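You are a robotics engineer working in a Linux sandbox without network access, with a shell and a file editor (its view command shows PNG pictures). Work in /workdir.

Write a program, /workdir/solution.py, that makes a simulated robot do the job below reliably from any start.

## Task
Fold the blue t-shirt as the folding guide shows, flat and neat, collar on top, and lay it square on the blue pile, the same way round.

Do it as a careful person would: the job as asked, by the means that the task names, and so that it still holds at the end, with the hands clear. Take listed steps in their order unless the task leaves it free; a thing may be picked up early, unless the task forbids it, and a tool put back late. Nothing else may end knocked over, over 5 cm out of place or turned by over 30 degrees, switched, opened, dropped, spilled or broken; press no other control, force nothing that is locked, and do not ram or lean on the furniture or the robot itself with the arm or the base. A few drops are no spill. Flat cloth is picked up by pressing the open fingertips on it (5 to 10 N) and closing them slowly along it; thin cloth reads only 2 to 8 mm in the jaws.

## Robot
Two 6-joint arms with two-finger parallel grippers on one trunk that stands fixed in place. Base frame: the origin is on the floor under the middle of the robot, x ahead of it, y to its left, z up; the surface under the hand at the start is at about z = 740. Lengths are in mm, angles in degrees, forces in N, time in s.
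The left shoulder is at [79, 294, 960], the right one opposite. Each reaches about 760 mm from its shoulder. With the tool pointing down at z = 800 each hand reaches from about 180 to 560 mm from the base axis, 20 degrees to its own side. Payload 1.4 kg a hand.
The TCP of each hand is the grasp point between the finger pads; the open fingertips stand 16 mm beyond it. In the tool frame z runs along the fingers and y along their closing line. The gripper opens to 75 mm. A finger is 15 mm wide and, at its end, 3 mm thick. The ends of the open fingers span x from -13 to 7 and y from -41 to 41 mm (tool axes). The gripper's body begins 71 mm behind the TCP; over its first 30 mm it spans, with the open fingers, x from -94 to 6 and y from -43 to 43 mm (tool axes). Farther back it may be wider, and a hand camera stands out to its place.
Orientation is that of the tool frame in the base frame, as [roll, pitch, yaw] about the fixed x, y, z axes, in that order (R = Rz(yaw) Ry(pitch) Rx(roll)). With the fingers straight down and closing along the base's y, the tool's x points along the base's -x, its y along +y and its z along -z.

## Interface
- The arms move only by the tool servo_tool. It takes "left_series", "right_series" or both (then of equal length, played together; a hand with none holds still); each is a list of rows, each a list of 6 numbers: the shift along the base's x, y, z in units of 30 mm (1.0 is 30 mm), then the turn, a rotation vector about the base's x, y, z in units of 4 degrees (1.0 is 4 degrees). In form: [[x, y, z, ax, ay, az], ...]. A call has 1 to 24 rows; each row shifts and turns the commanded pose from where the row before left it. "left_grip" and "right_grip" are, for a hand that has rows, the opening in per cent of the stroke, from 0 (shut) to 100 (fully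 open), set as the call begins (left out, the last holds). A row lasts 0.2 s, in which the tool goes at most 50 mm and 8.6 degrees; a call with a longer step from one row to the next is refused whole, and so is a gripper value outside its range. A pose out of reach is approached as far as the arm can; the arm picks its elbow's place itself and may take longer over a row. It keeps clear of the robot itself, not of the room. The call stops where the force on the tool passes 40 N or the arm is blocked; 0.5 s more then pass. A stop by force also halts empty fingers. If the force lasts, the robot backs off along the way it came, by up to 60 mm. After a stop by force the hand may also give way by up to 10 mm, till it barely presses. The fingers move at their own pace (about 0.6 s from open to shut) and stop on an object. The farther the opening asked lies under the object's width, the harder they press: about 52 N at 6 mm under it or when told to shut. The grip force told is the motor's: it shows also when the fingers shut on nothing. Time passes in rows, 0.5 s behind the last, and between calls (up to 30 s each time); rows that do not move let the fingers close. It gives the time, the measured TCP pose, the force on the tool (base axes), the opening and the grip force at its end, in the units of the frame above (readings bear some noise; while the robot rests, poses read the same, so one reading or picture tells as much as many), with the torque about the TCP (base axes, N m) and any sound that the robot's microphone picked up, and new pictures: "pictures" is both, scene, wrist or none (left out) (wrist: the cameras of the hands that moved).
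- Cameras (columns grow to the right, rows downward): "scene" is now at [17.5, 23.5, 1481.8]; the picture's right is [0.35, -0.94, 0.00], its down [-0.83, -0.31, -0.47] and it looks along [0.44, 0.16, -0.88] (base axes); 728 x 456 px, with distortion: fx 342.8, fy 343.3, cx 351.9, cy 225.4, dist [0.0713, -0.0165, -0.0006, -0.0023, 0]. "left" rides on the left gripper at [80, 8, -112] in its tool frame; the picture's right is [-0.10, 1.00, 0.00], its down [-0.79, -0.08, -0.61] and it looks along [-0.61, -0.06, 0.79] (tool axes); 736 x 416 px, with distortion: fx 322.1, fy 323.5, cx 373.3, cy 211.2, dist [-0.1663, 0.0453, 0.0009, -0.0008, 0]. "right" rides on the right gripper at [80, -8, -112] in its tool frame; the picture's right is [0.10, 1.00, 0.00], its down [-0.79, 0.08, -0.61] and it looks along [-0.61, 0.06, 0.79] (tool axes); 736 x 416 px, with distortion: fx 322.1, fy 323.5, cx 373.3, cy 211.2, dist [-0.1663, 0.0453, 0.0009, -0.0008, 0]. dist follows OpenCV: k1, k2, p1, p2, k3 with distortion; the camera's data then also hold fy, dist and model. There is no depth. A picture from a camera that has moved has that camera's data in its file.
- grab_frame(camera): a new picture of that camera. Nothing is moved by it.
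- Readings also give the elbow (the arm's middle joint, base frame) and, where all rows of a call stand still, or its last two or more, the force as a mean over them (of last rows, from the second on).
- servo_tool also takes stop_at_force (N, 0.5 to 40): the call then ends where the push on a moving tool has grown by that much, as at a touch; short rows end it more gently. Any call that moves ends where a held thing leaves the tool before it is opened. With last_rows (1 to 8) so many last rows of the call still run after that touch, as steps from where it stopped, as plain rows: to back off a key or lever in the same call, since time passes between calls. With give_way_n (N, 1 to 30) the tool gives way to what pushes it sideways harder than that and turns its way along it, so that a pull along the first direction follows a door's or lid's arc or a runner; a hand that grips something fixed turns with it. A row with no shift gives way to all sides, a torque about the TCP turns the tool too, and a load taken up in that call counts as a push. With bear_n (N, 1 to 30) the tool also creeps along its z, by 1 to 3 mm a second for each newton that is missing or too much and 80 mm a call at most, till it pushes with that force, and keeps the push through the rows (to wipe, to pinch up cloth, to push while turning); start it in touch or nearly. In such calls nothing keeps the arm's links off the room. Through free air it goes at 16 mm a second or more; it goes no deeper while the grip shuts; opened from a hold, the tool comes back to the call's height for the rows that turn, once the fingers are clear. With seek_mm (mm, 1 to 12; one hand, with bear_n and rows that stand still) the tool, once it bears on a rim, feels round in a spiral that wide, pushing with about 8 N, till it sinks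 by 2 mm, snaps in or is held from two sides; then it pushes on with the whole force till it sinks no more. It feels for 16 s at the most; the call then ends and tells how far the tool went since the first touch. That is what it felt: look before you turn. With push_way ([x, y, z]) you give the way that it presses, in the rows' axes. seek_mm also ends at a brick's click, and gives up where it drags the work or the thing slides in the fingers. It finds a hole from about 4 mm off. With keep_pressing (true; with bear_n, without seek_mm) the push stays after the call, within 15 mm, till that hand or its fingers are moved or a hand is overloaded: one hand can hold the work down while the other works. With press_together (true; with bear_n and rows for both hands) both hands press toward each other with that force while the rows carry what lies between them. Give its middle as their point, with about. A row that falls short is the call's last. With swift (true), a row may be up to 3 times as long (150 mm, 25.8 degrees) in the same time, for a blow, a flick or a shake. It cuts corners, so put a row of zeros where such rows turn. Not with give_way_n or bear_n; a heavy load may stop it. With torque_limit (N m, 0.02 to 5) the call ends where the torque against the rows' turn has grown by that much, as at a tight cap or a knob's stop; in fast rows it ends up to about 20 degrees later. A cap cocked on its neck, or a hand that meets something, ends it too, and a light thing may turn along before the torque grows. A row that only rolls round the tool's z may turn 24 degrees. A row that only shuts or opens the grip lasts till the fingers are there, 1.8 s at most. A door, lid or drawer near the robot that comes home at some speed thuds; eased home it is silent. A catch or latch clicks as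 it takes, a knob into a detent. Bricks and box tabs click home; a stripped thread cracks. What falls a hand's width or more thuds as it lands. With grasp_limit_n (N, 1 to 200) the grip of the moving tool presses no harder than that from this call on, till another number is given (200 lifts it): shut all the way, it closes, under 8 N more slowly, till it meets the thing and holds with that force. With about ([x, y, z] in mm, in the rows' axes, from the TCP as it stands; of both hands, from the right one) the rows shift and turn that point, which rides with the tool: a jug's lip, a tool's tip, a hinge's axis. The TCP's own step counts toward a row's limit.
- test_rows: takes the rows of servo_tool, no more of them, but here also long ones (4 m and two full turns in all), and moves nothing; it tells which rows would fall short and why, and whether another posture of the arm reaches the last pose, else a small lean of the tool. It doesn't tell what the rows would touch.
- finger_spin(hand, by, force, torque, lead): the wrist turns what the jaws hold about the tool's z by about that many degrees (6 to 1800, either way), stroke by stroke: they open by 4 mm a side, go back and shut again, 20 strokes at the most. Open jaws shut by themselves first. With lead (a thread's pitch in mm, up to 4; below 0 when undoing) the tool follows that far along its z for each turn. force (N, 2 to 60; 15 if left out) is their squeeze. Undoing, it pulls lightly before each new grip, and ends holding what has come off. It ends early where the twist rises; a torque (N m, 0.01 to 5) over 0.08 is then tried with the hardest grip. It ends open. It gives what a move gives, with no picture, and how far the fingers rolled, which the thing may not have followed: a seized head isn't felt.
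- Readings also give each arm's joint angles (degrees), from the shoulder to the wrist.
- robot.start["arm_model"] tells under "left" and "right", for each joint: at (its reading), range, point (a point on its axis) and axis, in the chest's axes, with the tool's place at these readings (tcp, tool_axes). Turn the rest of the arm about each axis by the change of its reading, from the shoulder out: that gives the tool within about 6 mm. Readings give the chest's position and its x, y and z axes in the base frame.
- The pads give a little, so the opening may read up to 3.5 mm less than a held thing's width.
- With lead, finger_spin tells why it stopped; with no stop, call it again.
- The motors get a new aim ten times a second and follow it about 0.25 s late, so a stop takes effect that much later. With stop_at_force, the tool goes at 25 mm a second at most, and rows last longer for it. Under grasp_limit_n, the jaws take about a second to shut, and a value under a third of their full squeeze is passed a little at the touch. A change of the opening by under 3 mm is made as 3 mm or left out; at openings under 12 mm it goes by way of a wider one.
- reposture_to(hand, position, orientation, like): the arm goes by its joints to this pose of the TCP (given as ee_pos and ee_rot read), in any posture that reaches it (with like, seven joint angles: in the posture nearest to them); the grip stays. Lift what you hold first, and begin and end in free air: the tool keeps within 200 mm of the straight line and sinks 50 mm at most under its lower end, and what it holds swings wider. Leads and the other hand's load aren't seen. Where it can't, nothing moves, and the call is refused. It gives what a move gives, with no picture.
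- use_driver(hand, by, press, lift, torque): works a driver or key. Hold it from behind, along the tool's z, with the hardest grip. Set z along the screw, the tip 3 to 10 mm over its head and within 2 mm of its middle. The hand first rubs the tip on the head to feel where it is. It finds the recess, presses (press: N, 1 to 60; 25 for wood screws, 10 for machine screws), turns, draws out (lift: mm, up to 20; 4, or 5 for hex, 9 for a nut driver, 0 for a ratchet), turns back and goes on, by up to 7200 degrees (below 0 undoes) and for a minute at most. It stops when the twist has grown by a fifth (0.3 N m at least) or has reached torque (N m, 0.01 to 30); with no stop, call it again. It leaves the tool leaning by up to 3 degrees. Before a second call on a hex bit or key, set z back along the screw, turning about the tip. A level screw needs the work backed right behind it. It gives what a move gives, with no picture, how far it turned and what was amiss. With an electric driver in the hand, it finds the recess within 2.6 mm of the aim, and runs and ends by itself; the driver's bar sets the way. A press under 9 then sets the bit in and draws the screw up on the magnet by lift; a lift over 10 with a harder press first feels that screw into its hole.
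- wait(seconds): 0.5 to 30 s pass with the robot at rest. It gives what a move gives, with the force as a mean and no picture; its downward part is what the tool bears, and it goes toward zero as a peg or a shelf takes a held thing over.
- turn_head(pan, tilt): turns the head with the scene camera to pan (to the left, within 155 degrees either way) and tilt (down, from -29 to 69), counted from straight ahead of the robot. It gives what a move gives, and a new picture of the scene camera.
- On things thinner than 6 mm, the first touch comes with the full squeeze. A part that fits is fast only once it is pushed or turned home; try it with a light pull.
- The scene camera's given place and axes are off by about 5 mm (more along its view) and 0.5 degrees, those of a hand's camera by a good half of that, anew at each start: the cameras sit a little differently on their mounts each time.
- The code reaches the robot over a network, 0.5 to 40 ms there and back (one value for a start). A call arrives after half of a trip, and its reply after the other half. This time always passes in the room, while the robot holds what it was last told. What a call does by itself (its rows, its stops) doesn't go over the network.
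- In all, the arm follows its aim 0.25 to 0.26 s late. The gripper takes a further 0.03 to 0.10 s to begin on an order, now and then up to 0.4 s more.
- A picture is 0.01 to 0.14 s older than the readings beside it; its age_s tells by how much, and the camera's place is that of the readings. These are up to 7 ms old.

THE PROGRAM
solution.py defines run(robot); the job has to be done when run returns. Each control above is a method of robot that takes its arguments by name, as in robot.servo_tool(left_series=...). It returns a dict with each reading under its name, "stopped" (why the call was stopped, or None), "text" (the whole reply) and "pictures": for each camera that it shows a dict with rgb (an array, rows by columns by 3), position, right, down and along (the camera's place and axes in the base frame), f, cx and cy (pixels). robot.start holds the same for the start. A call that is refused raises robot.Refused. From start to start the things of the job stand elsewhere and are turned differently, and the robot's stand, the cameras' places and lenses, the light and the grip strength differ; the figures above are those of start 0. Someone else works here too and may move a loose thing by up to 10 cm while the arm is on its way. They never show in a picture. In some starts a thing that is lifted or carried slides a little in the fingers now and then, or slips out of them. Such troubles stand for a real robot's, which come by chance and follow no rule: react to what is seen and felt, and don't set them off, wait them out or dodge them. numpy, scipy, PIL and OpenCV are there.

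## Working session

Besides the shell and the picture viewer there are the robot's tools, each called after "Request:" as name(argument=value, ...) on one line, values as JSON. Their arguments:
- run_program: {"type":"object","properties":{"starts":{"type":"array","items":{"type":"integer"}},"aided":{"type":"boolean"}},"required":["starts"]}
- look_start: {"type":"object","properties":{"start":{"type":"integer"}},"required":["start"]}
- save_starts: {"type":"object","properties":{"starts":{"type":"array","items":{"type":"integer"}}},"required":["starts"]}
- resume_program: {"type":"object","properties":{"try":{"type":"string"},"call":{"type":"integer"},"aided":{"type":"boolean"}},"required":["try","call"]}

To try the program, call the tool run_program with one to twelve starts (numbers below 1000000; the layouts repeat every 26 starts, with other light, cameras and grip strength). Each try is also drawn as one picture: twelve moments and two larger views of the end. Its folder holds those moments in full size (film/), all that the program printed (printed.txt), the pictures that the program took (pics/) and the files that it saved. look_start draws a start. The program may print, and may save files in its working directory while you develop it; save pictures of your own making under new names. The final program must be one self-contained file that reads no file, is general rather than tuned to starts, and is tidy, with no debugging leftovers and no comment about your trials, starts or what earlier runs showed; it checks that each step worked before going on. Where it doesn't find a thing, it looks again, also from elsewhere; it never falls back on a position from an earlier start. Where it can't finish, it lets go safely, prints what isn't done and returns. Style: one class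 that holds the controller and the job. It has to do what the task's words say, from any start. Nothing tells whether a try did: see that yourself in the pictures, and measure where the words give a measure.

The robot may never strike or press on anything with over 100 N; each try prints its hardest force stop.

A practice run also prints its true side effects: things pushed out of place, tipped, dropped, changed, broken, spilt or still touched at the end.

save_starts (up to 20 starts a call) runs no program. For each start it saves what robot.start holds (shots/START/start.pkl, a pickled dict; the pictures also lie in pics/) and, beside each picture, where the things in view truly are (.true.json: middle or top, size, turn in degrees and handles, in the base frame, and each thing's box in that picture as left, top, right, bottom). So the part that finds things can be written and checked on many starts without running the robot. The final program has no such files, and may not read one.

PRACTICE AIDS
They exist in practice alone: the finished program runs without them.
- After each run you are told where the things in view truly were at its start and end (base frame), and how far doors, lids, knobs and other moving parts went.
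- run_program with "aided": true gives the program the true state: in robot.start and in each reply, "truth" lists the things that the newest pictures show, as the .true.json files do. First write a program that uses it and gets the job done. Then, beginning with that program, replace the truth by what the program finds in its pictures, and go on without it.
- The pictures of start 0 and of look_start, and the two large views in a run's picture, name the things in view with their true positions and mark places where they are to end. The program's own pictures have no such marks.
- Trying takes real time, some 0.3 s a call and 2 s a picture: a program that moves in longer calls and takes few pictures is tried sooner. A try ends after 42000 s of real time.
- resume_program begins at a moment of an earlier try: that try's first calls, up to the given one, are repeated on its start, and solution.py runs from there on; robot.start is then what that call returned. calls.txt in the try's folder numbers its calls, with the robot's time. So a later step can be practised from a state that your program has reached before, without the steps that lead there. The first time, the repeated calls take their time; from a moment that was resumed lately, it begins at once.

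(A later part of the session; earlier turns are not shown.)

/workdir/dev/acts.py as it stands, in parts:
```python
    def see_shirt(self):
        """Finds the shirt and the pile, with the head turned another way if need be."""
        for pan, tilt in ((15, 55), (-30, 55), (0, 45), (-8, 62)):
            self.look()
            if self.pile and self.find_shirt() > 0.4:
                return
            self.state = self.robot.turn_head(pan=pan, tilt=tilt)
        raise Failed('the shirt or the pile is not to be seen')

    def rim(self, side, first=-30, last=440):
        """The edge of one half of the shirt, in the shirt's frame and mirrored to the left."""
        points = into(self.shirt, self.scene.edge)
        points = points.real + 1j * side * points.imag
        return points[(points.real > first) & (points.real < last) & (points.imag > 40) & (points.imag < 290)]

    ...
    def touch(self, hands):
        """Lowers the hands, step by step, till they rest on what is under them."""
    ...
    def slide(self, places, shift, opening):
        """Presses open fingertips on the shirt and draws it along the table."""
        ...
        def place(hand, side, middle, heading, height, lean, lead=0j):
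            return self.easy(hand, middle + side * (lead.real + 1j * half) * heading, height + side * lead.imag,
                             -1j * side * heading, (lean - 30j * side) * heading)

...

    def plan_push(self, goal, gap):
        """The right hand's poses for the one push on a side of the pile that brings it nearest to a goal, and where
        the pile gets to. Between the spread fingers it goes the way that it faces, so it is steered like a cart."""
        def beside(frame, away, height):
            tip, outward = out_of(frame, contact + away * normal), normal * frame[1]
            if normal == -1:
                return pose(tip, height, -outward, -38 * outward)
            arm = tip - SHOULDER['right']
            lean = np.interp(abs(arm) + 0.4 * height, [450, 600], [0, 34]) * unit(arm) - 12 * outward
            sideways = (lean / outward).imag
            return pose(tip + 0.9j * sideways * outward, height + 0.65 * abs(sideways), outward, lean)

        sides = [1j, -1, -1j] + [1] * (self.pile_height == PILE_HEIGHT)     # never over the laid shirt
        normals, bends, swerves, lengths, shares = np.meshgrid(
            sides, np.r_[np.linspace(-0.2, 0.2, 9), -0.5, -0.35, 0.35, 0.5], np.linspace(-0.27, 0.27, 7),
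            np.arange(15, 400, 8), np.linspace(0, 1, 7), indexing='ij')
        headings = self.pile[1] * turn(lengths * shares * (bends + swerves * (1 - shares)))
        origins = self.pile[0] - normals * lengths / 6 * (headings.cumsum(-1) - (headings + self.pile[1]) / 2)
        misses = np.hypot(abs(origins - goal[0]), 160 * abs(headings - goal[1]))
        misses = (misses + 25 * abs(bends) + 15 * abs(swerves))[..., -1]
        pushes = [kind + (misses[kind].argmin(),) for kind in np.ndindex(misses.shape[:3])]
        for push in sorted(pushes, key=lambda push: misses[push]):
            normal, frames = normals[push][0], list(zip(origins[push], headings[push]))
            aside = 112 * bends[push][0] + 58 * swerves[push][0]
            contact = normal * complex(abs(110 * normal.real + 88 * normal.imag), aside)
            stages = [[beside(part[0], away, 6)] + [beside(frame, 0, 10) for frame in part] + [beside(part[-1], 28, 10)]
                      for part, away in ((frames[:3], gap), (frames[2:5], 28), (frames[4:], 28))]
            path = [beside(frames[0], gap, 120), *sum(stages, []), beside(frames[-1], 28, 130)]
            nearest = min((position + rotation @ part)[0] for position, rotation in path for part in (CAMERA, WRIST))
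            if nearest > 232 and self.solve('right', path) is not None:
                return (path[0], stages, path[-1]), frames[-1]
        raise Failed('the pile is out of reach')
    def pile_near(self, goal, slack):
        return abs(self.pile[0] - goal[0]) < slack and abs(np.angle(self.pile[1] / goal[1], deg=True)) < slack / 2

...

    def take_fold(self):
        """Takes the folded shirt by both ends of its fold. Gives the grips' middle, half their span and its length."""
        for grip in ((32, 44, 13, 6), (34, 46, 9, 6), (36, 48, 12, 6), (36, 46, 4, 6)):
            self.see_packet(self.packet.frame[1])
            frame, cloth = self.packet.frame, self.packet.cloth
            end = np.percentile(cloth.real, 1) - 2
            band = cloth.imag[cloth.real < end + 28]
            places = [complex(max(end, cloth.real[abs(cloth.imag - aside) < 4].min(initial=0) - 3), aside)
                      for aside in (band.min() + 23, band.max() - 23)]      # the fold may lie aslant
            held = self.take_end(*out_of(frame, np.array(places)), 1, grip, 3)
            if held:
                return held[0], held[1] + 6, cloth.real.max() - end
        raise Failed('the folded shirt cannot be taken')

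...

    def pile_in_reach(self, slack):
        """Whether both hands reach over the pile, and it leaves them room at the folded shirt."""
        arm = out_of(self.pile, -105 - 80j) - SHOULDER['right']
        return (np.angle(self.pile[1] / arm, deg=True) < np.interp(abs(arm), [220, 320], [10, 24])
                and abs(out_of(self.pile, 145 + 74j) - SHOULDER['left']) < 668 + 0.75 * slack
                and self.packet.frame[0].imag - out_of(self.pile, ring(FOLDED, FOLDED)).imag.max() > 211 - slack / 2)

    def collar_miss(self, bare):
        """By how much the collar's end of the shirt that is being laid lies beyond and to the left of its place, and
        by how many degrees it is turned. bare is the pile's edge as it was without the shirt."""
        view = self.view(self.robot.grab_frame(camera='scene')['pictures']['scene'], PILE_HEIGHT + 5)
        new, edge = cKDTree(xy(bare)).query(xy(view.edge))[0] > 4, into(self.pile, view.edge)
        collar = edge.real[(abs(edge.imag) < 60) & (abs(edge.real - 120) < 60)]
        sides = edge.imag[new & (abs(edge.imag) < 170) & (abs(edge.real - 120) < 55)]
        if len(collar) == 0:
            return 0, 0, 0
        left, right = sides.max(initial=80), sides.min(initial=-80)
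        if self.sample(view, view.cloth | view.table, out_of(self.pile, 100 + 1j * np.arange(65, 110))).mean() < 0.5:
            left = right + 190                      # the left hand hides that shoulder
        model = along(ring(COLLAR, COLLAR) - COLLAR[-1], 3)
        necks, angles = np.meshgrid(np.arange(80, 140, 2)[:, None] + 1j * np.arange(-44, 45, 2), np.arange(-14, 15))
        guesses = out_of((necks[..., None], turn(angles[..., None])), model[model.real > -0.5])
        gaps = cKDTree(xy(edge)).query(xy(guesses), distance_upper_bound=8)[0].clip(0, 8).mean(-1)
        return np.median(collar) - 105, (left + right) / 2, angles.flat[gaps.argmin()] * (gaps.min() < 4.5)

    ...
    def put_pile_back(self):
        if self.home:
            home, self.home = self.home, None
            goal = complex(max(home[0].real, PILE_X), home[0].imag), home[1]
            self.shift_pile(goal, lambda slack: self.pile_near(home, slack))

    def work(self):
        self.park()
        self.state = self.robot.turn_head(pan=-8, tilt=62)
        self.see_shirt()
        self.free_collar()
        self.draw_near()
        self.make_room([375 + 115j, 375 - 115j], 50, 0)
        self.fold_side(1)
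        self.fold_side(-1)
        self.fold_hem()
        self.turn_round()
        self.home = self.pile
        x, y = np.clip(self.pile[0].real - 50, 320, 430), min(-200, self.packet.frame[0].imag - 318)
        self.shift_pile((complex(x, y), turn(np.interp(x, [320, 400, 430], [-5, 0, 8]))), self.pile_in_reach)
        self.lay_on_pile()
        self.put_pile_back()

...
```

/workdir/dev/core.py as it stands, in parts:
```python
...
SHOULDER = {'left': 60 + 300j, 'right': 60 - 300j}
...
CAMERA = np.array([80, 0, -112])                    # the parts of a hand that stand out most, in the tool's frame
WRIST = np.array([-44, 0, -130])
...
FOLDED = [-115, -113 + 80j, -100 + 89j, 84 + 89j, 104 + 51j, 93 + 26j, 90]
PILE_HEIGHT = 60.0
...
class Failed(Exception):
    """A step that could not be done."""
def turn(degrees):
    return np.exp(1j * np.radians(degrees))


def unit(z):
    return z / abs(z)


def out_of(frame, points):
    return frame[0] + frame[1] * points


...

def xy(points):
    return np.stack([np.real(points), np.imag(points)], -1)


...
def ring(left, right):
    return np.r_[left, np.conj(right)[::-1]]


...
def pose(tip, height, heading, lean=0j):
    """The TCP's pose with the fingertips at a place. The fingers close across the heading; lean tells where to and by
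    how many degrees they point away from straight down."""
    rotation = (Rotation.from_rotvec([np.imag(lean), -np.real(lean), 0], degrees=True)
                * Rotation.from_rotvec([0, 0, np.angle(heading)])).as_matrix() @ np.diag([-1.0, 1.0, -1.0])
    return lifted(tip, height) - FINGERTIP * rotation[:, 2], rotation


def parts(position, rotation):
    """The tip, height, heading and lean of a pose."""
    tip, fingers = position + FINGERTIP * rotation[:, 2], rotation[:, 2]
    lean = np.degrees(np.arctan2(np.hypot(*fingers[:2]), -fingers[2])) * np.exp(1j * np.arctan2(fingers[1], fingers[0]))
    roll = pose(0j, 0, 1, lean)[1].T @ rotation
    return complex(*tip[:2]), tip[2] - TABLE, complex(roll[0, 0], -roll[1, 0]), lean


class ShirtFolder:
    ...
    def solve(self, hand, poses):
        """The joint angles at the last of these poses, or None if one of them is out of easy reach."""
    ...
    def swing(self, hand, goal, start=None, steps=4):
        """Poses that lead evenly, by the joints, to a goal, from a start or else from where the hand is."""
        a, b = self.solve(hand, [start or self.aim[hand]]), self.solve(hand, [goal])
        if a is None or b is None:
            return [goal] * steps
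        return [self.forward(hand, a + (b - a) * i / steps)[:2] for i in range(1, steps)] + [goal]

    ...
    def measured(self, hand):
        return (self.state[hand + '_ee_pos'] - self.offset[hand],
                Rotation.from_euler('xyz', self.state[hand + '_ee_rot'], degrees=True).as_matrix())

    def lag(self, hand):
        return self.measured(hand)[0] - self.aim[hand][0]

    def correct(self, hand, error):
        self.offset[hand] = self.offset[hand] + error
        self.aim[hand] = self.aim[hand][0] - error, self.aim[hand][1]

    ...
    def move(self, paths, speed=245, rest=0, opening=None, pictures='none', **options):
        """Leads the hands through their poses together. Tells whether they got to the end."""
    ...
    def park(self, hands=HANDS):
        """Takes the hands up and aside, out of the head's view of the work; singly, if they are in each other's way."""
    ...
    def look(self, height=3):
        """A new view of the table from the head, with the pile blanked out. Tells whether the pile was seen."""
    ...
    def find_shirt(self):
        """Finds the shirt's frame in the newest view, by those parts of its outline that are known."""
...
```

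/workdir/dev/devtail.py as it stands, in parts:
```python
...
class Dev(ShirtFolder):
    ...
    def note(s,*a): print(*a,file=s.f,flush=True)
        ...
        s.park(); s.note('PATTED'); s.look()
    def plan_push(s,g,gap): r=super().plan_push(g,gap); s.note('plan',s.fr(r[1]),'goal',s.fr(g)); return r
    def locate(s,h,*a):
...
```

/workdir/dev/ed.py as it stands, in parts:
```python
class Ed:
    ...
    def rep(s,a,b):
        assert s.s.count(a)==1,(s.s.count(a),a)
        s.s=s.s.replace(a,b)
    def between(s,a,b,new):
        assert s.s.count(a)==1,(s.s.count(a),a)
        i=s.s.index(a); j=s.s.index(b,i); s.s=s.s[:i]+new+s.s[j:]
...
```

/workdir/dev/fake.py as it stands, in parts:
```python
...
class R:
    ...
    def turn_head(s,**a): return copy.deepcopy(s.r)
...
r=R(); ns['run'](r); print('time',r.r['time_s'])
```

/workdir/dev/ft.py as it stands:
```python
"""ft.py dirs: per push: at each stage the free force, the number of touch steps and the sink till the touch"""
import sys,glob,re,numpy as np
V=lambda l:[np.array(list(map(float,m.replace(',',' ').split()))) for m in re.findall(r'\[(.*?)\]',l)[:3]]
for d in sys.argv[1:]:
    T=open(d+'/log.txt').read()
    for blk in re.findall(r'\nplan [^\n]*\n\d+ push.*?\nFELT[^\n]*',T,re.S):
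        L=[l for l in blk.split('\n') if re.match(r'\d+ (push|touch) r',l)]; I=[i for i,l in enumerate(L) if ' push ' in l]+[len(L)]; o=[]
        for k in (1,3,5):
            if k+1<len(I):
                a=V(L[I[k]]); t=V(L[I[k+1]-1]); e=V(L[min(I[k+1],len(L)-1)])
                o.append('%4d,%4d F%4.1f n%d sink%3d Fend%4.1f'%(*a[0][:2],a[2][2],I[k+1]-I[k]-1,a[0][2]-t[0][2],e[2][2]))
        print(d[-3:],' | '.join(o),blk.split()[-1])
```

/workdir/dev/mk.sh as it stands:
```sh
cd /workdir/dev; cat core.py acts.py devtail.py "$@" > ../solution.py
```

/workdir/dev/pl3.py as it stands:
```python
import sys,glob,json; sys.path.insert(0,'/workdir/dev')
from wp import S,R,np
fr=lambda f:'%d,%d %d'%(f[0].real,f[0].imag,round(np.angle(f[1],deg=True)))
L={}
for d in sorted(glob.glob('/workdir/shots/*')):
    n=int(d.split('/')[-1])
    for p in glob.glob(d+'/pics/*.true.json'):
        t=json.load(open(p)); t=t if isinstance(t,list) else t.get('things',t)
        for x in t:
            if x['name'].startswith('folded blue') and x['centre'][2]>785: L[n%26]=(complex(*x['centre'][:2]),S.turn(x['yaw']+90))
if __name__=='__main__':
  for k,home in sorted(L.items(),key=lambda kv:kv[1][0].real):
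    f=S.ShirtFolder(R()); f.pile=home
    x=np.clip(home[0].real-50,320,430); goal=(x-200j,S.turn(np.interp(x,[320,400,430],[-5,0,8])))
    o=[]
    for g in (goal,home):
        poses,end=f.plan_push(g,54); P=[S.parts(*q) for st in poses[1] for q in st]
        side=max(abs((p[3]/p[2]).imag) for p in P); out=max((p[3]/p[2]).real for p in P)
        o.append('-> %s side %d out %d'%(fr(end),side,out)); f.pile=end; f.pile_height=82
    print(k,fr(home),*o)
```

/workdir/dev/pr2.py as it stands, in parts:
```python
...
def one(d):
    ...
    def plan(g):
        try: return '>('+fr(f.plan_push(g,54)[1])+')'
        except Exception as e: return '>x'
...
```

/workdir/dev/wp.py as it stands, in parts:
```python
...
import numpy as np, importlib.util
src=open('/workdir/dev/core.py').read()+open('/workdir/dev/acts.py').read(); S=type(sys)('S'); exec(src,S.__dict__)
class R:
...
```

```bash
cd /workdir/dev; cat > /tmp/e.py <<'E'
from ed import Ed
with Ed('acts.py') as e:
    e.between('''    def see_shirt(self):''','''    def rim(self''','''    def look_for(self, thing, found):
        """Looks till a thing is found, with the head turned another way if need be."""
        for pan, tilt in ((15, 55), (-30, 55), (0, 45), (-8, 62)):
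            if found(self.look()):
                return
            self.state = self.robot.turn_head(pan=pan, tilt=tilt)
        raise Failed(thing + ' is not to be seen')

    def see_shirt(self):
        self.look_for('the shirt or the pile', lambda _: self.pile and self.find_shirt() > 0.4)

''')
    e.between('''    def plan_push(self''','''        sides = [1j, -1, -1j]''','''    def plan_push(self, goal, gap):
        """The one push on a side of the pile that brings it nearest to a goal: for each stage the right hand's poses,
        and where the pile gets to. Between the spread fingers it goes the way that it faces, like a cart."""
        def beside(frame, away, height):
            outward = normal * frame[1]
            tip = frame[0] + outward * (abs(110 * normal.real + 88 * normal.imag) + away)
            if normal == -1:
                return pose(tip, height, -outward, -38 * outward)
            arm = tip - SHOULDER['right']
            lean = np.interp(abs(arm) + 0.4 * height, [450, 600], [0, 34]) * unit(arm) - 12 * outward
            sideways = (lean / outward).imag
            return pose(tip + 0.9j * sideways * outward, height + 0.65 * abs(sideways), outward, lean)

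        def stage(frames, first):
            bend = np.angle(frames[-1][1] / frames[0][1], deg=True) / abs(frames[-1][0] - frames[0][0])
            aside = 1j * np.clip(75 * bend, -20, 20)                        # farther out, a finger would slip off
            steps = (0, first, 120), (0, first, 6), (0, 0, 10), (1, 0, 10), (2, 0, 10), (2, 28, 10), (2, 28, 130)
            return [beside(frames[index], away + aside, height) for index, away, height in steps]

''')
    e.between('''            aside = 112 * bends[push][0]''','''    def take_fold(self''','''            stages = stage(frames[:3], gap), stage(frames[2:5], 28), stage(frames[4:], 28)
            path = stages[0][:-1] + stages[1][1:-1] + stages[2][1:]
            nearest = min((position + rotation @ part)[0] for position, rotation in path for part in (CAMERA, WRIST))
            if nearest > 232 and self.solve('right', path) is not None:
                return stages, frames[2::2]
        raise Failed('the pile is out of reach')

    def push(self, stages, ends):
        """Pushes the pile's lowest shirt, feeling for the table before each stage. Tells whether it got to the end."""
        if not self.move({'right': self.swing('right', stages[0][0])}, opening=75):
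            return False
        for stage, end, most, trend in zip(stages, ends, (16, 9, 9), (-0.3, 0.4, 0.4)):
            sag = np.clip(self.lag('right'), [0, 0, -6], [0, 0, 1.5])
            path = [(position - sag, rotation) for position, rotation in stage[1:-1]]
            if not (self.move({'right': path[:1]}, speed=110) and self.touch(['right'])):
                return False
            felt = parts(*self.measured('right'))[1] - 38 * abs(path[0][1][2, 1])
            if felt > most:                         # that is a shirt, not the table
                return False
            self.correct('right', [0, 0, felt])
            rises = np.linspace(0, [0, 0, trend * felt], len(path))     # the readings' error changes along the way
            if not self.move({'right': [(p + rise, r) for (p, r), rise in zip(path, rises)]}, speed=110):
                return False
            self.pile = end
            if self.pile_height == PILE_HEIGHT and self.look() and not close_to(self.pile, end, 44):
                return False
        return self.move({'right': stages[-1][-1:]}, speed=110)

    def shift_pile(self, goal, arrived):
        """Pushes the pile along the table toward a goal till it has arrived, within a slack that grows."""
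        stops = 0
        for slack in (22, 31, 35, 38, 41, 43, 45):
            if arrived(self.pile, slack):
                return
            if stops == 3 or slack == 45:
                break
            self.correct('right', -self.offset['right'])
            gap = 74 if stops else 54
            stages, ends = self.plan_push(goal, gap)
            if abs(ends[-1][0] - self.pile[0]) < 30 and not arrived(ends[-1], min(slack + 4, 40)):
                back = goal[0] - 200j * np.sign(goal[0].imag + 330)         # there is no room to steer: back up
                stages, ends = self.plan_push((back, goal[1]), gap)
            stops += not self.push(stages, ends)
            self.park(['right'])
            self.look_for('the pile', bool)
        raise Failed('the pile cannot be pushed to its place')

''')
    e.between('''    def pile_in_reach(self''','''    def collar_miss''','''    def in_reach(self, pile, slack):
        """Whether both hands reach over a pile, and it leaves them room at the folded shirt."""
        arm = out_of(pile, -105 - 80j) - SHOULDER['right']
        return (np.angle(pile[1] / arm, deg=True) < np.interp(abs(arm), [220, 320], [10, 24])
                and abs(out_of(pile, 145 + 74j) - SHOULDER['left']) < 668 + 0.75 * slack
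                and self.packet.frame[0].imag - out_of(pile, ring(FOLDED, FOLDED)).imag.max() > 211 - slack / 2)

''')
    e.rep("lambda slack: self.pile_near(home, slack))","lambda pile, slack: close_to(pile, home, slack))")
    e.rep("self.pile_in_reach)","self.in_reach)")
with Ed('core.py') as e:
    e.rep('''def xy(points):''','''def close_to(frame, other, slack):
    return abs(frame[0] - other[0]) < slack and abs(np.angle(frame[1] / other[1], deg=True)) < slack / 2


def xy(points):''')
with Ed('devtail.py') as e:
    e.rep("s.note('plan',s.fr(r[1]),","s.note('plan',s.fr(r[1][-1]),")
E
PYTHONPATH=. python3 /tmp/e.py; awk 'length>120' core.py acts.py; sed -i 's/poses,end=f.plan_push(g,54); P=\[S.parts(\*q) for st in poses\[1\] for q in st\]/poses,end=f.plan_push(g,54); end=end[-1]; P=[S.parts(*q) for st in poses for q in st[1:-1]]/' pl3.py; sed -i 's/f.plan_push(g,54)\[1\])/f.plan_push(g,54)[1][-1])/' pr2.py; python3 pl3.py | cut -c1-60; cat t2.py; sh mk.sh t2.py && python3 fake.py 24 /workdir/runs/075_start758/pics/003_scene.png | tail -3
```

```text
10 292,-367 -1 -> 316,-202 -1 side 0 out -11 -> 292,-367 -1 
20 303,-322 13 -> 307,-195 -6 side 0 out -11 -> 303,-322 13 
15 306,-451 -3 -> 319,-196 -3 side 0 out -11 -> 306,-451 -3 
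25 317,-274 5 -> 317,-203 -6 side 0 out -11 -> 317,-274 5 si
3 318,-203 5 -> 317,-188 -2 side 0 out -11 -> 318,-203 5 sid
19 329,-523 -29 -> 319,-203 4 side 0 out -11 -> 329,-523 -29
16 330,-466 9 -> 319,-195 -5 side 0 out -11 -> 330,-465 9 si
17 330,-279 6 -> 325,-200 -6 side 0 out -11 -> 330,-279 6 si
9 330,-359 -9 -> 324,-200 -1 side 0 out -11 -> 330,-359 -9 s
24 338,-425 -8 -> 329,-195 -8 side 0 out -11 -> 338,-425 -8 
23 374,-425 25 -> 320,-193 1 side 0 out -11 -> 374,-425 25 s
7 377,-356 -14 -> 372,-190 3 side 0 out -11 -> 377,-356 -14 
8 400,-483 -29 -> 398,-178 2 side 0 out -11 -> 400,-483 -29 
11 410,-320 6 -> 391,-194 0 side 0 out -11 -> 410,-320 6 sid
0 414,-334 -20 -> 415,-200 7 side 0 out -11 -> 414,-334 -20 
21 416,-446 -8 -> 373,-196 5 side 1 out -10 -> 416,-445 -8 s
14 417,-363 14 -> 379,-201 -3 side 0 out -11 -> 417,-363 14 
12 418,-345 -3 -> 398,-195 5 side 0 out -11 -> 418,-345 -3 s
1 438,-241 5 -> 433,-194 5 side 0 out -11 -> 438,-241 5 side
4 449,-331 25 -> 399,-198 4 side 4 out -7 -> 449,-331 25 sid
22 465,-432 -35 -> 457,-187 16 side 6 out -9 -> 465,-432 -35
18 479,-363 2 -> 436,-193 11 side 7 out -8 -> 479,-363 2 sid
2 481,-470 -1 -> 435,-203 13 side 15 out -1 -> 481,-470 -1 s
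13 482,-486 7 -> 426,-204 7 side 17 out 4 -> 482,-486 7 side
5 490,-410 22 -> 427,-196 11 side 13 out 3 -> 490,-410 22 si
6 490,-494 -3 -> 424,-208 12 side 19 out 1 -> 490,-494 -3 si
def run(robot):
    b=Dev(robot); b.look(); b.pile=(400-200j,1+0j); b.packet=SimpleNamespace(frame=(332+125j,-1+0j))
    b.take_fold=lambda:(420+125j,78,225); b.move(b.abreast(78,[(420+125j,1,100,0)]))
    try: b.lay_on_pile()
    except Failed as e: print(e)
the shirt did not come to lie square on the pile
time 26.69999999999999
```

```bash
cd /workdir/dev; sed -i 's/not arrived(ends\[-1\], min(slack + 4, 40))/not arrived(ends[-1], 40)/' acts.py; cat > p11.py <<'E'
def run(robot):
    b=Dev(robot); b.park(); robot.turn_head(pan=-8,tilt=62); b.see_shirt(); S=b.shirt
    b.see_shirt=lambda:None
    for q in (310-190j,60-130j):
        p=out_of(S,q); b.slide({'right':p},complex(np.clip(p.real,300,480),60)-p,60)
    b.look(); b.packet=SimpleNamespace(frame=(332+120j,-1+0j)); b.home=b.pile
    x,y=np.clip(b.pile[0].real-50,320,430),-200
    try:
        b.shift_pile((complex(x,y),turn(np.interp(x,[320,400,430],[-5,0,8]))),b.in_reach)
        b.put_pile_back()
    except Failed as e: print(e)
E
sh mk.sh p11.py; python3 -c "
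print([l+26*30 for l in (8,19,0,7,13,6,5,23)])"
```

```text
[788, 799, 780, 787, 793, 786, 785, 803]
```

Request:
run_program(starts=[958,932,906,964,788,799,780,787,793,786,785,803], aided=true)

```text
start 958: the program ran to its end; ended at 196 s after 154 calls; force stops 0; side effects: none; picture: runs/113_start958/film.png
truly, at the start (base frame, mm): blue t-shirt middle [492.0, -5.0, 742.0], its own corners (two of the hem, then the upper outer ends) [[291.0, -208.0, 742.0], [235.0, 120.0, 742.0], [562.0, 263.0, 743.0], [647.0, -234.0, 743.0]], the middle of its top edge [691.0, 30.0, 742.0], 100% lying open; folded blue t-shirt middle [465.0, -432.0, 792.0], turned -125.0 degrees; folded blue t-shirt middle [462.0, -436.0, 771.0], turned -124.0 degrees; folded blue t-shirt middle [470.0, -435.0, 750.0], turned -127.0 degrees
truly, at the end (base frame, mm): blue t-shirt middle [448.0, 122.0, 750.0], its own corners (two of the hem, then the upper outer ends) [[356.0, 19.0, 742.0], [216.0, 152.0, 742.0], [534.0, 331.0, 741.0], [513.0, -3.0, 745.0]], the middle of its top edge [620.0, 146.0, 754.0], 55% lying open; folded blue t-shirt middle [492.0, -430.0, 792.0], turned -133.0 degrees; folded blue t-shirt middle [487.0, -430.0, 771.0], turned -132.0 degrees; folded blue t-shirt middle [486.0, -425.0, 750.0], turned -129.0 degrees

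start 932: the program ran to its end; ended at 121 s after 89 calls; force stops 0; side effects: none; picture: runs/113_start932/film.png
truly, at the start (base frame, mm): blue t-shirt middle [492.0, -5.0, 742.0], its own corners (two of the hem, then the upper outer ends) [[291.0, -208.0, 742.0], [235.0, 120.0, 742.0], [562.0, 263.0, 743.0], [647.0, -234.0, 743.0]], the middle of its top edge [691.0, 30.0, 742.0], 100% lying open
truly, at the end (base frame, mm): blue t-shirt middle [455.0, 108.0, 750.0], its own corners (two of the hem, then the upper outer ends) [[347.0, -6.0, 750.0], [239.0, 177.0, 742.0], [558.0, 281.0, 742.0], [535.0, -13.0, 741.0]], the middle of its top edge [625.0, 106.0, 742.0], 51% lying open; folded blue t-shirt middle [468.0, -428.0, 792.0], turned -130.0 degrees; folded blue t-shirt middle [466.0, -430.0, 771.0], turned -128.0 degrees; folded blue t-shirt middle [470.0, -427.0, 750.0], turned -125.0 degrees

start 906: the program ran to its end; ended at 95 s after 66 calls; force stops 0; side effects: none; picture: runs/113_start906/film.png
truly, at the start (base frame, mm): blue t-shirt middle [492.0, -5.0, 742.0], its own corners (two of the hem, then the upper outer ends) [[291.0, -208.0, 742.0], [235.0, 120.0, 742.0], [562.0, 263.0, 743.0], [647.0, -234.0, 743.0]], the middle of its top edge [691.0, 30.0, 742.0], 100% lying open; folded blue t-shirt middle [465.0, -432.0, 792.0], turned -125.0 degrees; folded blue t-shirt middle [462.0, -436.0, 771.0], turned -124.0 degrees; folded blue t-shirt middle [470.0, -435.0, 750.0], turned -127.0 degrees
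truly, at the end (base frame, mm): blue t-shirt middle [460.0, 114.0, 749.0], its own corners (two of the hem, then the upper outer ends) [[362.0, -6.0, 750.0], [240.0, 199.0, 742.0], [578.0, 302.0, 741.0], [520.0, -5.0, 749.0]], the middle of its top edge [641.0, 96.0, 746.0], 57% lying open; folded blue t-shirt middle [459.0, -436.0, 792.0], turned -131.0 degrees; folded blue t-shirt middle [456.0, -439.0, 771.0], turned -130.0 degrees; folded blue t-shirt middle [459.0, -440.0, 750.0], turned -129.0 degrees

start 964: the program ran to its end; ended at 97 s after 68 calls; force stops 0; side effects: none; picture: runs/113_start964/film.png
truly, at the start (base frame, mm): blue t-shirt middle [412.0, -55.0, 742.0], its own corners (two of the hem, then the upper outer ends) [[192.0, -237.0, 742.0], [169.0, 95.0, 742.0], [509.0, 204.0, 743.0], [543.0, -299.0, 743.0]], the middle of its top edge [614.0, -42.0, 742.0], 100% lying open; folded blue t-shirt middle [481.0, -470.0, 792.0], turned -91.0 degrees; folded blue t-shirt middle [484.0, -478.0, 771.0], turned -90.0 degrees; folded blue t-shirt middle [490.0, -474.0, 750.0], turned -93.0 degrees
truly, at the end (base frame, mm): blue t-shirt middle [425.0, 103.0, 749.0], its own corners (two of the hem, then the upper outer ends) [[303.0, -47.0, 743.0], [191.0, 164.0, 742.0], [456.0, 294.0, 741.0], [527.0, -10.0, 742.0]], the middle of its top edge [614.0, 102.0, 765.0], 56% lying open; folded blue t-shirt middle [484.0, -459.0, 792.0], turned -91.0 degrees; folded blue t-shirt middle [488.0, -466.0, 771.0], turned -90.0 degrees; folded blue t-shirt middle [492.0, -466.0, 750.0], turned -91.0 degrees

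start 788: the program ran to its end; ended at 93 s after 66 calls; force stops 0; side effects: none; picture: runs/113_start788/film.png
truly, at the start (base frame, mm): blue t-shirt middle [425.0, 12.0, 742.0], its own corners (two of the hem, then the upper outer ends) [[172.0, -121.0, 742.0], [219.0, 209.0, 742.0], [573.0, 245.0, 743.0], [503.0, -254.0, 743.0]], the middle of its top edge [625.0, -17.0, 742.0], 100% lying open; folded blue t-shirt middle [400.0, -483.0, 792.0], turned -119.0 degrees; folded blue t-shirt middle [398.0, -487.0, 771.0], turned -118.0 degrees; folded blue t-shirt middle [405.0, -483.0, 750.0], turned -120.0 degrees
truly, at the end (base frame, mm): blue t-shirt middle [435.0, 107.0, 749.0], its own corners (two of the hem, then the upper outer ends) [[332.0, -4.0, 749.0], [210.0, 209.0, 742.0], [564.0, 281.0, 741.0], [501.0, -12.0, 743.0]], the middle of its top edge [620.0, 78.0, 749.0], 58% lying open; folded blue t-shirt middle [388.0, -479.0, 792.0], turned -127.0 degrees; folded blue t-shirt middle [385.0, -482.0, 771.0], turned -126.0 degrees; folded blue t-shirt middle [391.0, -483.0, 750.0], turned -123.0 degrees

start 799: the program ran to its end; ended at 92 s after 62 calls; force stops 0; side effects: none; picture: runs/113_start799/film.png
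truly, at the start (base frame, mm): blue t-shirt middle [444.0, -82.0, 742.0], its own corners (two of the hem, then the upper outer ends) [[209.0, -244.0, 742.0], [215.0, 89.0, 742.0], [563.0, 168.0, 743.0], [553.0, -337.0, 743.0]], the middle of its top edge [646.0, -86.0, 742.0], 100% lying open; folded blue t-shirt middle [329.0, -523.0, 792.0], turned -119.0 degrees; folded blue t-shirt middle [327.0, -528.0, 771.0], turned -118.0 degrees; folded blue t-shirt middle [334.0, -524.0, 750.0], turned -121.0 degrees
truly, at the end (base frame, mm): blue t-shirt middle [410.0, 124.0, 746.0], its own corners (two of the hem, then the upper outer ends) [[283.0, -64.0, 747.0], [161.0, 127.0, 741.0], [408.0, 371.0, 741.0], [502.0, -13.0, 742.0]], the middle of its top edge [597.0, 183.0, 742.0], 76% lying open; folded blue t-shirt middle [353.0, -525.0, 792.0], turned -116.0 degrees; folded blue t-shirt middle [352.0, -531.0, 771.0], turned -115.0 degrees; folded blue t-shirt middle [357.0, -532.0, 750.0], turned -113.0 degrees

start 780: the program ran to its end; ended at 86 s after 63 calls; force stops 0; side effects: none; picture: runs/113_start780/film.png
truly, at the start (base frame, mm): blue t-shirt middle [562.0, 113.0, 742.0], its own corners (two of the hem, then the upper outer ends) [[316.0, -31.0, 742.0], [347.0, 300.0, 742.0], [699.0, 354.0, 743.0], [653.0, -148.0, 743.0]], the middle of its top edge [764.0, 95.0, 742.0], 100% lying open; folded blue t-shirt middle [414.0, -334.0, 792.0], turned -110.0 degrees; folded blue t-shirt middle [413.0, -345.0, 771.0], turned -109.0 degrees; folded blue t-shirt middle [420.0, -339.0, 750.0], turned -112.0 degrees
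truly, at the end (base frame, mm): blue t-shirt middle [519.0, 151.0, 746.0], its own corners (two of the hem, then the upper outer ends) [[295.0, 31.0, 742.0], [343.0, 322.0, 742.0], [703.0, 343.0, 742.0], [516.0, -21.0, 743.0]], the middle of its top edge [689.0, 89.0, 742.0], 78% lying open; folded blue t-shirt middle [418.0, -323.0, 792.0], turned -114.0 degrees; folded blue t-shirt middle [417.0, -330.0, 771.0], turned -113.0 degrees; folded blue t-shirt middle [423.0, -330.0, 750.0], turned -113.0 degrees

start 787: the program ran to its end; ended at 86 s after 61 calls; force stops 0; side effects: none; picture: runs/113_start787/film.png
truly, at the start (base frame, mm): blue t-shirt middle [429.0, 80.0, 742.0], its own corners (two of the hem, then the upper outer ends) [[204.0, -97.0, 742.0], [190.0, 236.0, 742.0], [532.0, 337.0, 743.0], [554.0, -168.0, 743.0]], the middle of its top edge [631.0, 88.0, 742.0], 100% lying open; folded blue t-shirt middle [376.0, -356.0, 792.0], turned -104.0 degrees; folded blue t-shirt middle [377.0, -366.0, 771.0], turned -103.0 degrees; folded blue t-shirt middle [384.0, -359.0, 750.0], turned -105.0 degrees
truly, at the end (base frame, mm): blue t-shirt middle [427.0, 134.0, 747.0], its own corners (two of the hem, then the upper outer ends) [[268.0, 4.0, 742.0], [202.0, 261.0, 742.0], [539.0, 347.0, 741.0], [522.0, -11.0, 741.0]], the middle of its top edge [618.0, 95.0, 742.0], 71% lying open; folded blue t-shirt middle [379.0, -350.0, 792.0], turned -108.0 degrees; folded blue t-shirt middle [380.0, -357.0, 771.0], turned -107.0 degrees; folded blue t-shirt middle [386.0, -356.0, 750.0], turned -106.0 degrees

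start 793: the program ran to its end; ended at 89 s after 61 calls; force stops 0; side effects: none; picture: runs/113_start793/film.png
truly, at the start (base frame, mm): blue t-shirt middle [482.0, -13.0, 742.0], its own corners (two of the hem, then the upper outer ends) [[258.0, -190.0, 742.0], [242.0, 143.0, 742.0], [584.0, 245.0, 743.0], [608.0, -259.0, 743.0]], the middle of its top edge [684.0, -3.0, 742.0], 100% lying open; folded blue t-shirt middle [482.0, -486.0, 792.0], turned -83.0 degrees; folded blue t-shirt middle [489.0, -487.0, 771.0], turned -82.0 degrees; folded blue t-shirt middle [494.0, -481.0, 750.0], turned -85.0 degrees
truly, at the end (base frame, mm): blue t-shirt middle [446.0, 115.0, 749.0], its own corners (two of the hem, then the upper outer ends) [[249.0, -10.0, 752.0], [226.0, 186.0, 742.0], [552.0, 317.0, 741.0], [502.0, -14.0, 741.0]], the middle of its top edge [626.0, 96.0, 757.0], 62% lying open; folded blue t-shirt middle [490.0, -469.0, 792.0], turned -88.0 degrees; folded blue t-shirt middle [497.0, -473.0, 771.0], turned -87.0 degrees; folded blue t-shirt middle [499.0, -472.0, 750.0], turned -87.0 degrees

start 786: the program ran to its end; ended at 94 s after 64 calls; force stops 0; side effects: none; picture: runs/113_start786/film.png
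truly, at the start (base frame, mm): blue t-shirt middle [492.0, -24.0, 742.0], its own corners (two of the hem, then the upper outer ends) [[278.0, -213.0, 742.0], [245.0, 119.0, 742.0], [582.0, 238.0, 743.0], [631.0, -264.0, 743.0]], the middle of its top edge [694.0, -4.0, 742.0], 100% lying open; folded blue t-shirt middle [490.0, -494.0, 792.0], turned -93.0 degrees
truly, at the end (base frame, mm): blue t-shirt middle [450.0, 105.0, 750.0], its own corners (two of the hem, then the upper outer ends) [[279.0, -22.0, 742.0], [223.0, 141.0, 742.0], [542.0, 308.0, 741.0], [526.0, -2.0, 741.0]], the middle of its top edge [619.0, 85.0, 742.0], 58% lying open; folded blue t-shirt middle [495.0, -487.0, 792.0], turned -100.0 degrees; folded blue t-shirt middle [498.0, -500.0, 771.0], turned -98.0 degrees; folded blue t-shirt middle [500.0, -499.0, 750.0], turned -97.0 degrees

start 785: the program ran to its end; ended at 93 s after 66 calls; force stops 0; side effects: none; picture: runs/113_start785/film.png
truly, at the start (base frame, mm): blue t-shirt middle [442.0, -58.0, 742.0], its own corners (two of the hem, then the upper outer ends) [[219.0, -236.0, 742.0], [202.0, 96.0, 742.0], [543.0, 199.0, 743.0], [567.0, -301.0, 756.0]], the middle of its top edge [644.0, -48.0, 742.0], 100% lying open; folded blue t-shirt middle [490.0, -410.0, 792.0], turned -68.0 degrees; folded blue t-shirt middle [496.0, -417.0, 771.0], turned -67.0 degrees; folded blue t-shirt middle [499.0, -407.0, 750.0], turned -70.0 degrees
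truly, at the end (base frame, mm): blue t-shirt middle [427.0, 100.0, 750.0], its own corners (two of the hem, then the upper outer ends) [[302.0, -59.0, 745.0], [201.0, 166.0, 742.0], [506.0, 283.0, 742.0], [515.0, -4.0, 741.0]], the middle of its top edge [603.0, 136.0, 752.0], 56% lying open; folded blue t-shirt middle [496.0, -408.0, 792.0], turned -68.0 degrees; folded blue t-shirt middle [502.0, -413.0, 771.0], turned -67.0 degrees; folded blue t-shirt middle [507.0, -411.0, 750.0], turned -68.0 degrees

start 803: the program ran to its end; ended at 89 s after 62 calls; force stops 0; side effects: none; picture: runs/113_start803/film.png
truly, at the start (base frame, mm): blue t-shirt middle [429.0, 39.0, 742.0], its own corners (two of the hem, then the upper outer ends) [[201.0, -133.0, 742.0], [194.0, 200.0, 742.0], [539.0, 293.0, 743.0], [549.0, -211.0, 743.0]], the middle of its top edge [632.0, 43.0, 742.0], 100% lying open; folded blue t-shirt middle [374.0, -425.0, 792.0], turned -65.0 degrees
truly, at the end (base frame, mm): blue t-shirt middle [413.0, 141.0, 747.0], its own corners (two of the hem, then the upper outer ends) [[294.0, 14.0, 742.0], [159.0, 197.0, 742.0], [473.0, 375.0, 741.0], [517.0, -4.0, 741.0]], the middle of its top edge [606.0, 146.0, 742.0], 69% lying open; folded blue t-shirt middle [391.0, -401.0, 792.0], turned -60.0 degrees; folded blue t-shirt middle [395.0, -408.0, 771.0], turned -58.0 degrees; folded blue t-shirt middle [396.0, -404.0, 750.0], turned -59.0 degrees
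```

```bash
cd /workdir/dev; for d in ../runs/113_*; do echo -n "${d##*start} "; sed -n '/STAGE shift_pile/,$p' $d/log.txt | grep "^plan\|^pile\|^FELT.*False" | sed 's/ goal.*/]/; s/plan /\n   [/; s/deg//; s/True//; s/pile /| /' | tr -d '\n' | sed 's/   \[/\n   [/g'; echo; done; python3 ft.py ../runs/113_start958
```

```text
780 
   [415,-197 5]| 431,-266 -3 | 433,-222 5 | 429,-181 8 | 429,-181 7 
   [413,-322 -21]| 432,-229 -2 False| 426,-276 -12 False| 413,-322 -21 False| 414,-312 -24 
785 
   [430,-197 12]| 469,-348 23 | 447,-277 19 | 427,-201 15 | 427,-201 15 
   [505,-410 26]| 449,-273 19 False| 475,-342 22 False| 505,-410 26 False| 506,-413 23 
786 
   [440,-199 14]| 495,-391 6 | 479,-292 12 | 461,-195 11 | 461,-196 11 
   [504,-495 -4]| 482,-295 12 False| 501,-394 7 False| 504,-495 -4 False| 500,-489 -9 
787 
   [375,-190 3]| 392,-296 4 | 389,-240 8 | 384,-186 3 | 384,-186 3 
   [384,-353 -13]| 388,-242 5 False| 390,-291 -7 | 386,-344 -20 | 384,-352 -17 
788 
   [384,-183 3]| 424,-385 -2 | 417,-278 9 | 406,-185 2 | 406,-184 2 
   [382,-482 -29]| 412,-285 4 False| 411,-386 -6 False| 382,-482 -29 False| 380,-483 -37 
793 
   [429,-198 7]| 467,-377 13 | 450,-284 13 | 437,-192 7 | 437,-192 7 
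   [491,-473 7]| 453,-286 13 False| 475,-379 13 False| 491,-473 7 False| 490,-464 3 
799 
   [314,-208 4]| 355,-413 5 | 341,-307 16 | 321,-201 7 | 321,-201 7 
   [324,-522 -25]| 345,-291 10 | 361,-399 -1 | 324,-522 -25 False| 352,-520 -25 
803 
   [331,-206 -8]| 351,-362 25 | 330,-286 12 | 326,-203 -5 | 326,-204 -4 
   [386,-415 29]| 332,-266 11 | 353,-348 23 False| 386,-415 29 False| 397,-405 32 
906 
   [449,-188 17]| 499,-357 -5 | 498,-268 12 | 479,-186 17 | 478,-185 16 
   [452,-437 -36]| 495,-271 4 False| 488,-358 -13 False| 452,-437 -36 False| 453,-442 -42 
932 
   [458,-188 15]| 508,-346 -7 | 506,-257 13 | 489,-177 15 | 489,-176 15 
   [493,-191 15]| 490,-181 15 False| 491,-186 15 False| 493,-191 15 False| 494,-198 10 
   [465,-428 -38]| 503,-277 3 False| 498,-356 -13 False| 465,-428 -38 False| 466,-427 -41 
958 
   [468,-184 16]| 524,-346 -6 | 521,-262 12 | 501,-178 17 | 501,-178 17 
   [497,-164 17]
   [477,-413 -7]| 507,-257 -6 False| 493,-335 -14 False| 477,-413 -7 False| 471,-412 -16 
   [448,-185 7]| 482,-330 2 | 473,-258 11 | 460,-186 4 | 460,-186 4 
   [445,-435 -34]| 470,-271 7 False| 472,-355 -6 False| 445,-435 -34 False| 439,-423 -37 
   [448,-411 -37]| 454,-402 -43 | 458,-397 -43 | 461,-394 -43 | 461,-394 -43 
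   [490,-420 -41]| 470,-403 -42 False| 480,-411 -41 False| 490,-420 -41 False| 502,-434 -44 
964 
   [427,-196 12]| 466,-363 12 | 450,-273 16 | 432,-188 15 | 432,-188 15 
   [472,-464 1]| 452,-279 11 False| 466,-371 6 False| 472,-464 1 False| 475,-452 -1 
958  407,-562 F 0.8 n2 sink  3 Fend 0.2 |  518,-473 F-0.3 n5 sink 10 Fend 1.1 |  528,-380 F 0.5 n4 sink  7 Fend 0.8 True
958  486, -31 F-0.6 n3 sink  5 Fend 0.1 |  535,-140 F-0.3 n4 sink  7 Fend 0.4 |  519,-218 F 1.6 n5 sink  8 Fend 1.7 True
958  455,-558 F 1.2 n5 sink  9 Fend 0.9 |  500,-453 F 0.9 n4 sink  7 Fend 0.8 |  486,-378 F-1.6 n3 sink  2 Fend 0.1 True
958  450, -42 F 1.0 n4 sink  7 Fend 1.2 |  468,-149 F 1.1 n3 sink  4 Fend 0.9 |  505,-236 F 0.7 n3 sink  6 Fend 0.1 True
958  351,-539 F 1.6 n2 sink  3 Fend 1.7 |  371,-514 F 1.3 n4 sink  6 Fend 0.8 |  374,-510 F 0.4 n3 sink  5 Fend 0.3 True
958  331,-278 F26.0 n3 sink -1 Fend-1.6 |  360,-306 F-1.7 n2 sink  5 Fend-1.3 |  367,-316 F 1.8 n2 sink  5 Fend-0.1 True
```

```bash
cd /workdir/dev; cat > /tmp/q.py <<'E'
import sys; sys.path.insert(0,'/workdir/dev')
from pl3 import L,fr,R,np
src=open('/workdir/dev/core.py').read()+open('/workdir/dev/acts.py').read()
M=[]
for w in (160,110):
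    S=type(sys)('S'); exec(src.replace('160 * abs(headings','%d * abs(headings'%w),S.__dict__); M.append(S)
for k,home in sorted(L.items(),key=lambda kv:kv[1][0].real):
    o=[]
    for S in M:
        f=S.ShirtFolder(R()); f.pile=home; f.packet=S.SimpleNamespace(frame=(332+120j,-1))
        x=np.clip(home[0].real-50,320,430); goal=(x-200j,S.turn(np.interp(x,[320,400,430],[-5,0,8])))
        e=f.plan_push(goal,54)[1][-1]; f.pile=e; f.pile_height=82
        o.append('%s %d back %s |'%(fr(e),f.in_reach(e,22),fr(f.plan_push(home,54)[1][-1])))
    if o[0]!=o[1]: print(k,fr(home),'|',*o)
for S in M:
    f=S.ShirtFolder(R()); f.pile=460-186j,S.turn(4); f.pile_height=82; print(fr(f.plan_push((476-436j,S.turn(-36)),54)[1][-1]))
E
python3 /tmp/q.py
```

```text
10 292,-367 -1 | 316,-202 -1 1 back 292,-367 -1 | 321,-202 -9 1 back 292,-367 -1 |
3 318,-203 5 | 317,-188 -2 1 back 318,-203 5 | 316,-188 5 1 back 318,-203 5 |
17 330,-279 6 | 325,-200 -6 1 back 330,-279 6 | 327,-200 -2 1 back 330,-279 6 |
7 377,-356 -14 | 372,-190 3 1 back 377,-356 -14 | 360,-191 11 1 back 377,-356 -14 |
8 400,-483 -29 | 398,-178 2 1 back 400,-483 -29 | 369,-199 15 0 back 400,-483 -29 |
11 410,-320 6 | 391,-194 0 1 back 410,-320 6 | 384,-195 6 1 back 410,-320 6 |
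0 414,-334 -20 | 415,-200 7 1 back 414,-334 -20 | 412,-192 9 1 back 414,-334 -20 |
12 418,-345 -3 | 398,-195 5 1 back 418,-345 -3 | 396,-187 5 1 back 418,-345 -3 |
22 465,-432 -35 | 457,-187 16 0 back 465,-432 -35 | 451,-180 18 0 back 465,-432 -35 |
2 481,-470 -1 | 435,-203 13 1 back 481,-470 -1 | 432,-196 13 1 back 481,-470 -1 |
443,-434 -34
470,-444 -22
```

```bash
cd /workdir/dev; cat > /tmp/e.py <<'E'
from ed import Ed
with Ed('acts.py') as e:
    e.rep("    def plan_push(self, goal, gap):","    def plan_push(self, goal, lever, gap):")
    e.rep("160 * abs(headings - goal[1])","lever * abs(headings - goal[1])")
    e.rep('''    def shift_pile(self, goal, arrived):
        """Pushes the pile along the table toward a goal till it has arrived, within a slack that grows."""''','''    def shift_pile(self, goal, lever, arrived):
        """Pushes the pile along the table toward a goal till it has arrived, within a slack that grows. The longer
        the lever, the more the heading counts beside the place."""''')
    e.rep("self.plan_push(goal, gap)","self.plan_push(goal, lever, gap)")
    e.rep("self.plan_push((back, goal[1]), gap)","self.plan_push((back, goal[1]), lever, gap)")
    e.rep("self.shift_pile(goal, lambda","self.shift_pile(goal, 115, lambda")
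    e.rep("[-5, 0, 8]))), self.in_reach)","[-5, 0, 8]))), 160, self.in_reach)")
with Ed('devtail.py') as e:
    e.rep("def plan_push(s,g,gap): r=super().plan_push(g,gap)","def plan_push(s,g,*a): r=super().plan_push(g,*a)")
E
PYTHONPATH=. python3 /tmp/e.py; sed -i 's/plan_push(g,54)/plan_push(g,160 if f.pile_height==60 else 115,54)/' pl3.py pr2.py; sed -i 's/,b.in_reach)/,160,b.in_reach)/' p11.py; python3 pl3.py | tail -3; sh mk.sh t2.py && python3 fake.py 24 /workdir/runs/075_start758/pics/003_scene.png | tail -2; cp acts.py acts_v20.py; cp core.py core_v20.py; sh fin.sh; awk 'length>120' ../solution.py; python3 -m pyflakes ../solution.py 2>&1 | head; grep -n "pile_near\|pile_in_reach" ../solution.py
```

```text
13 482,-486 7 -> 426,-204 7 side 17 out 4 -> 482,-486 7 side 0 out -11
5 490,-410 22 -> 427,-196 11 side 13 out 3 -> 490,-410 22 side 0 out -11
6 490,-494 -3 -> 424,-208 12 side 19 out 1 -> 490,-494 -3 side 3 out -11
the shirt did not come to lie square on the pile
time 26.69999999999999
python3.13: No module named pyflakes
```

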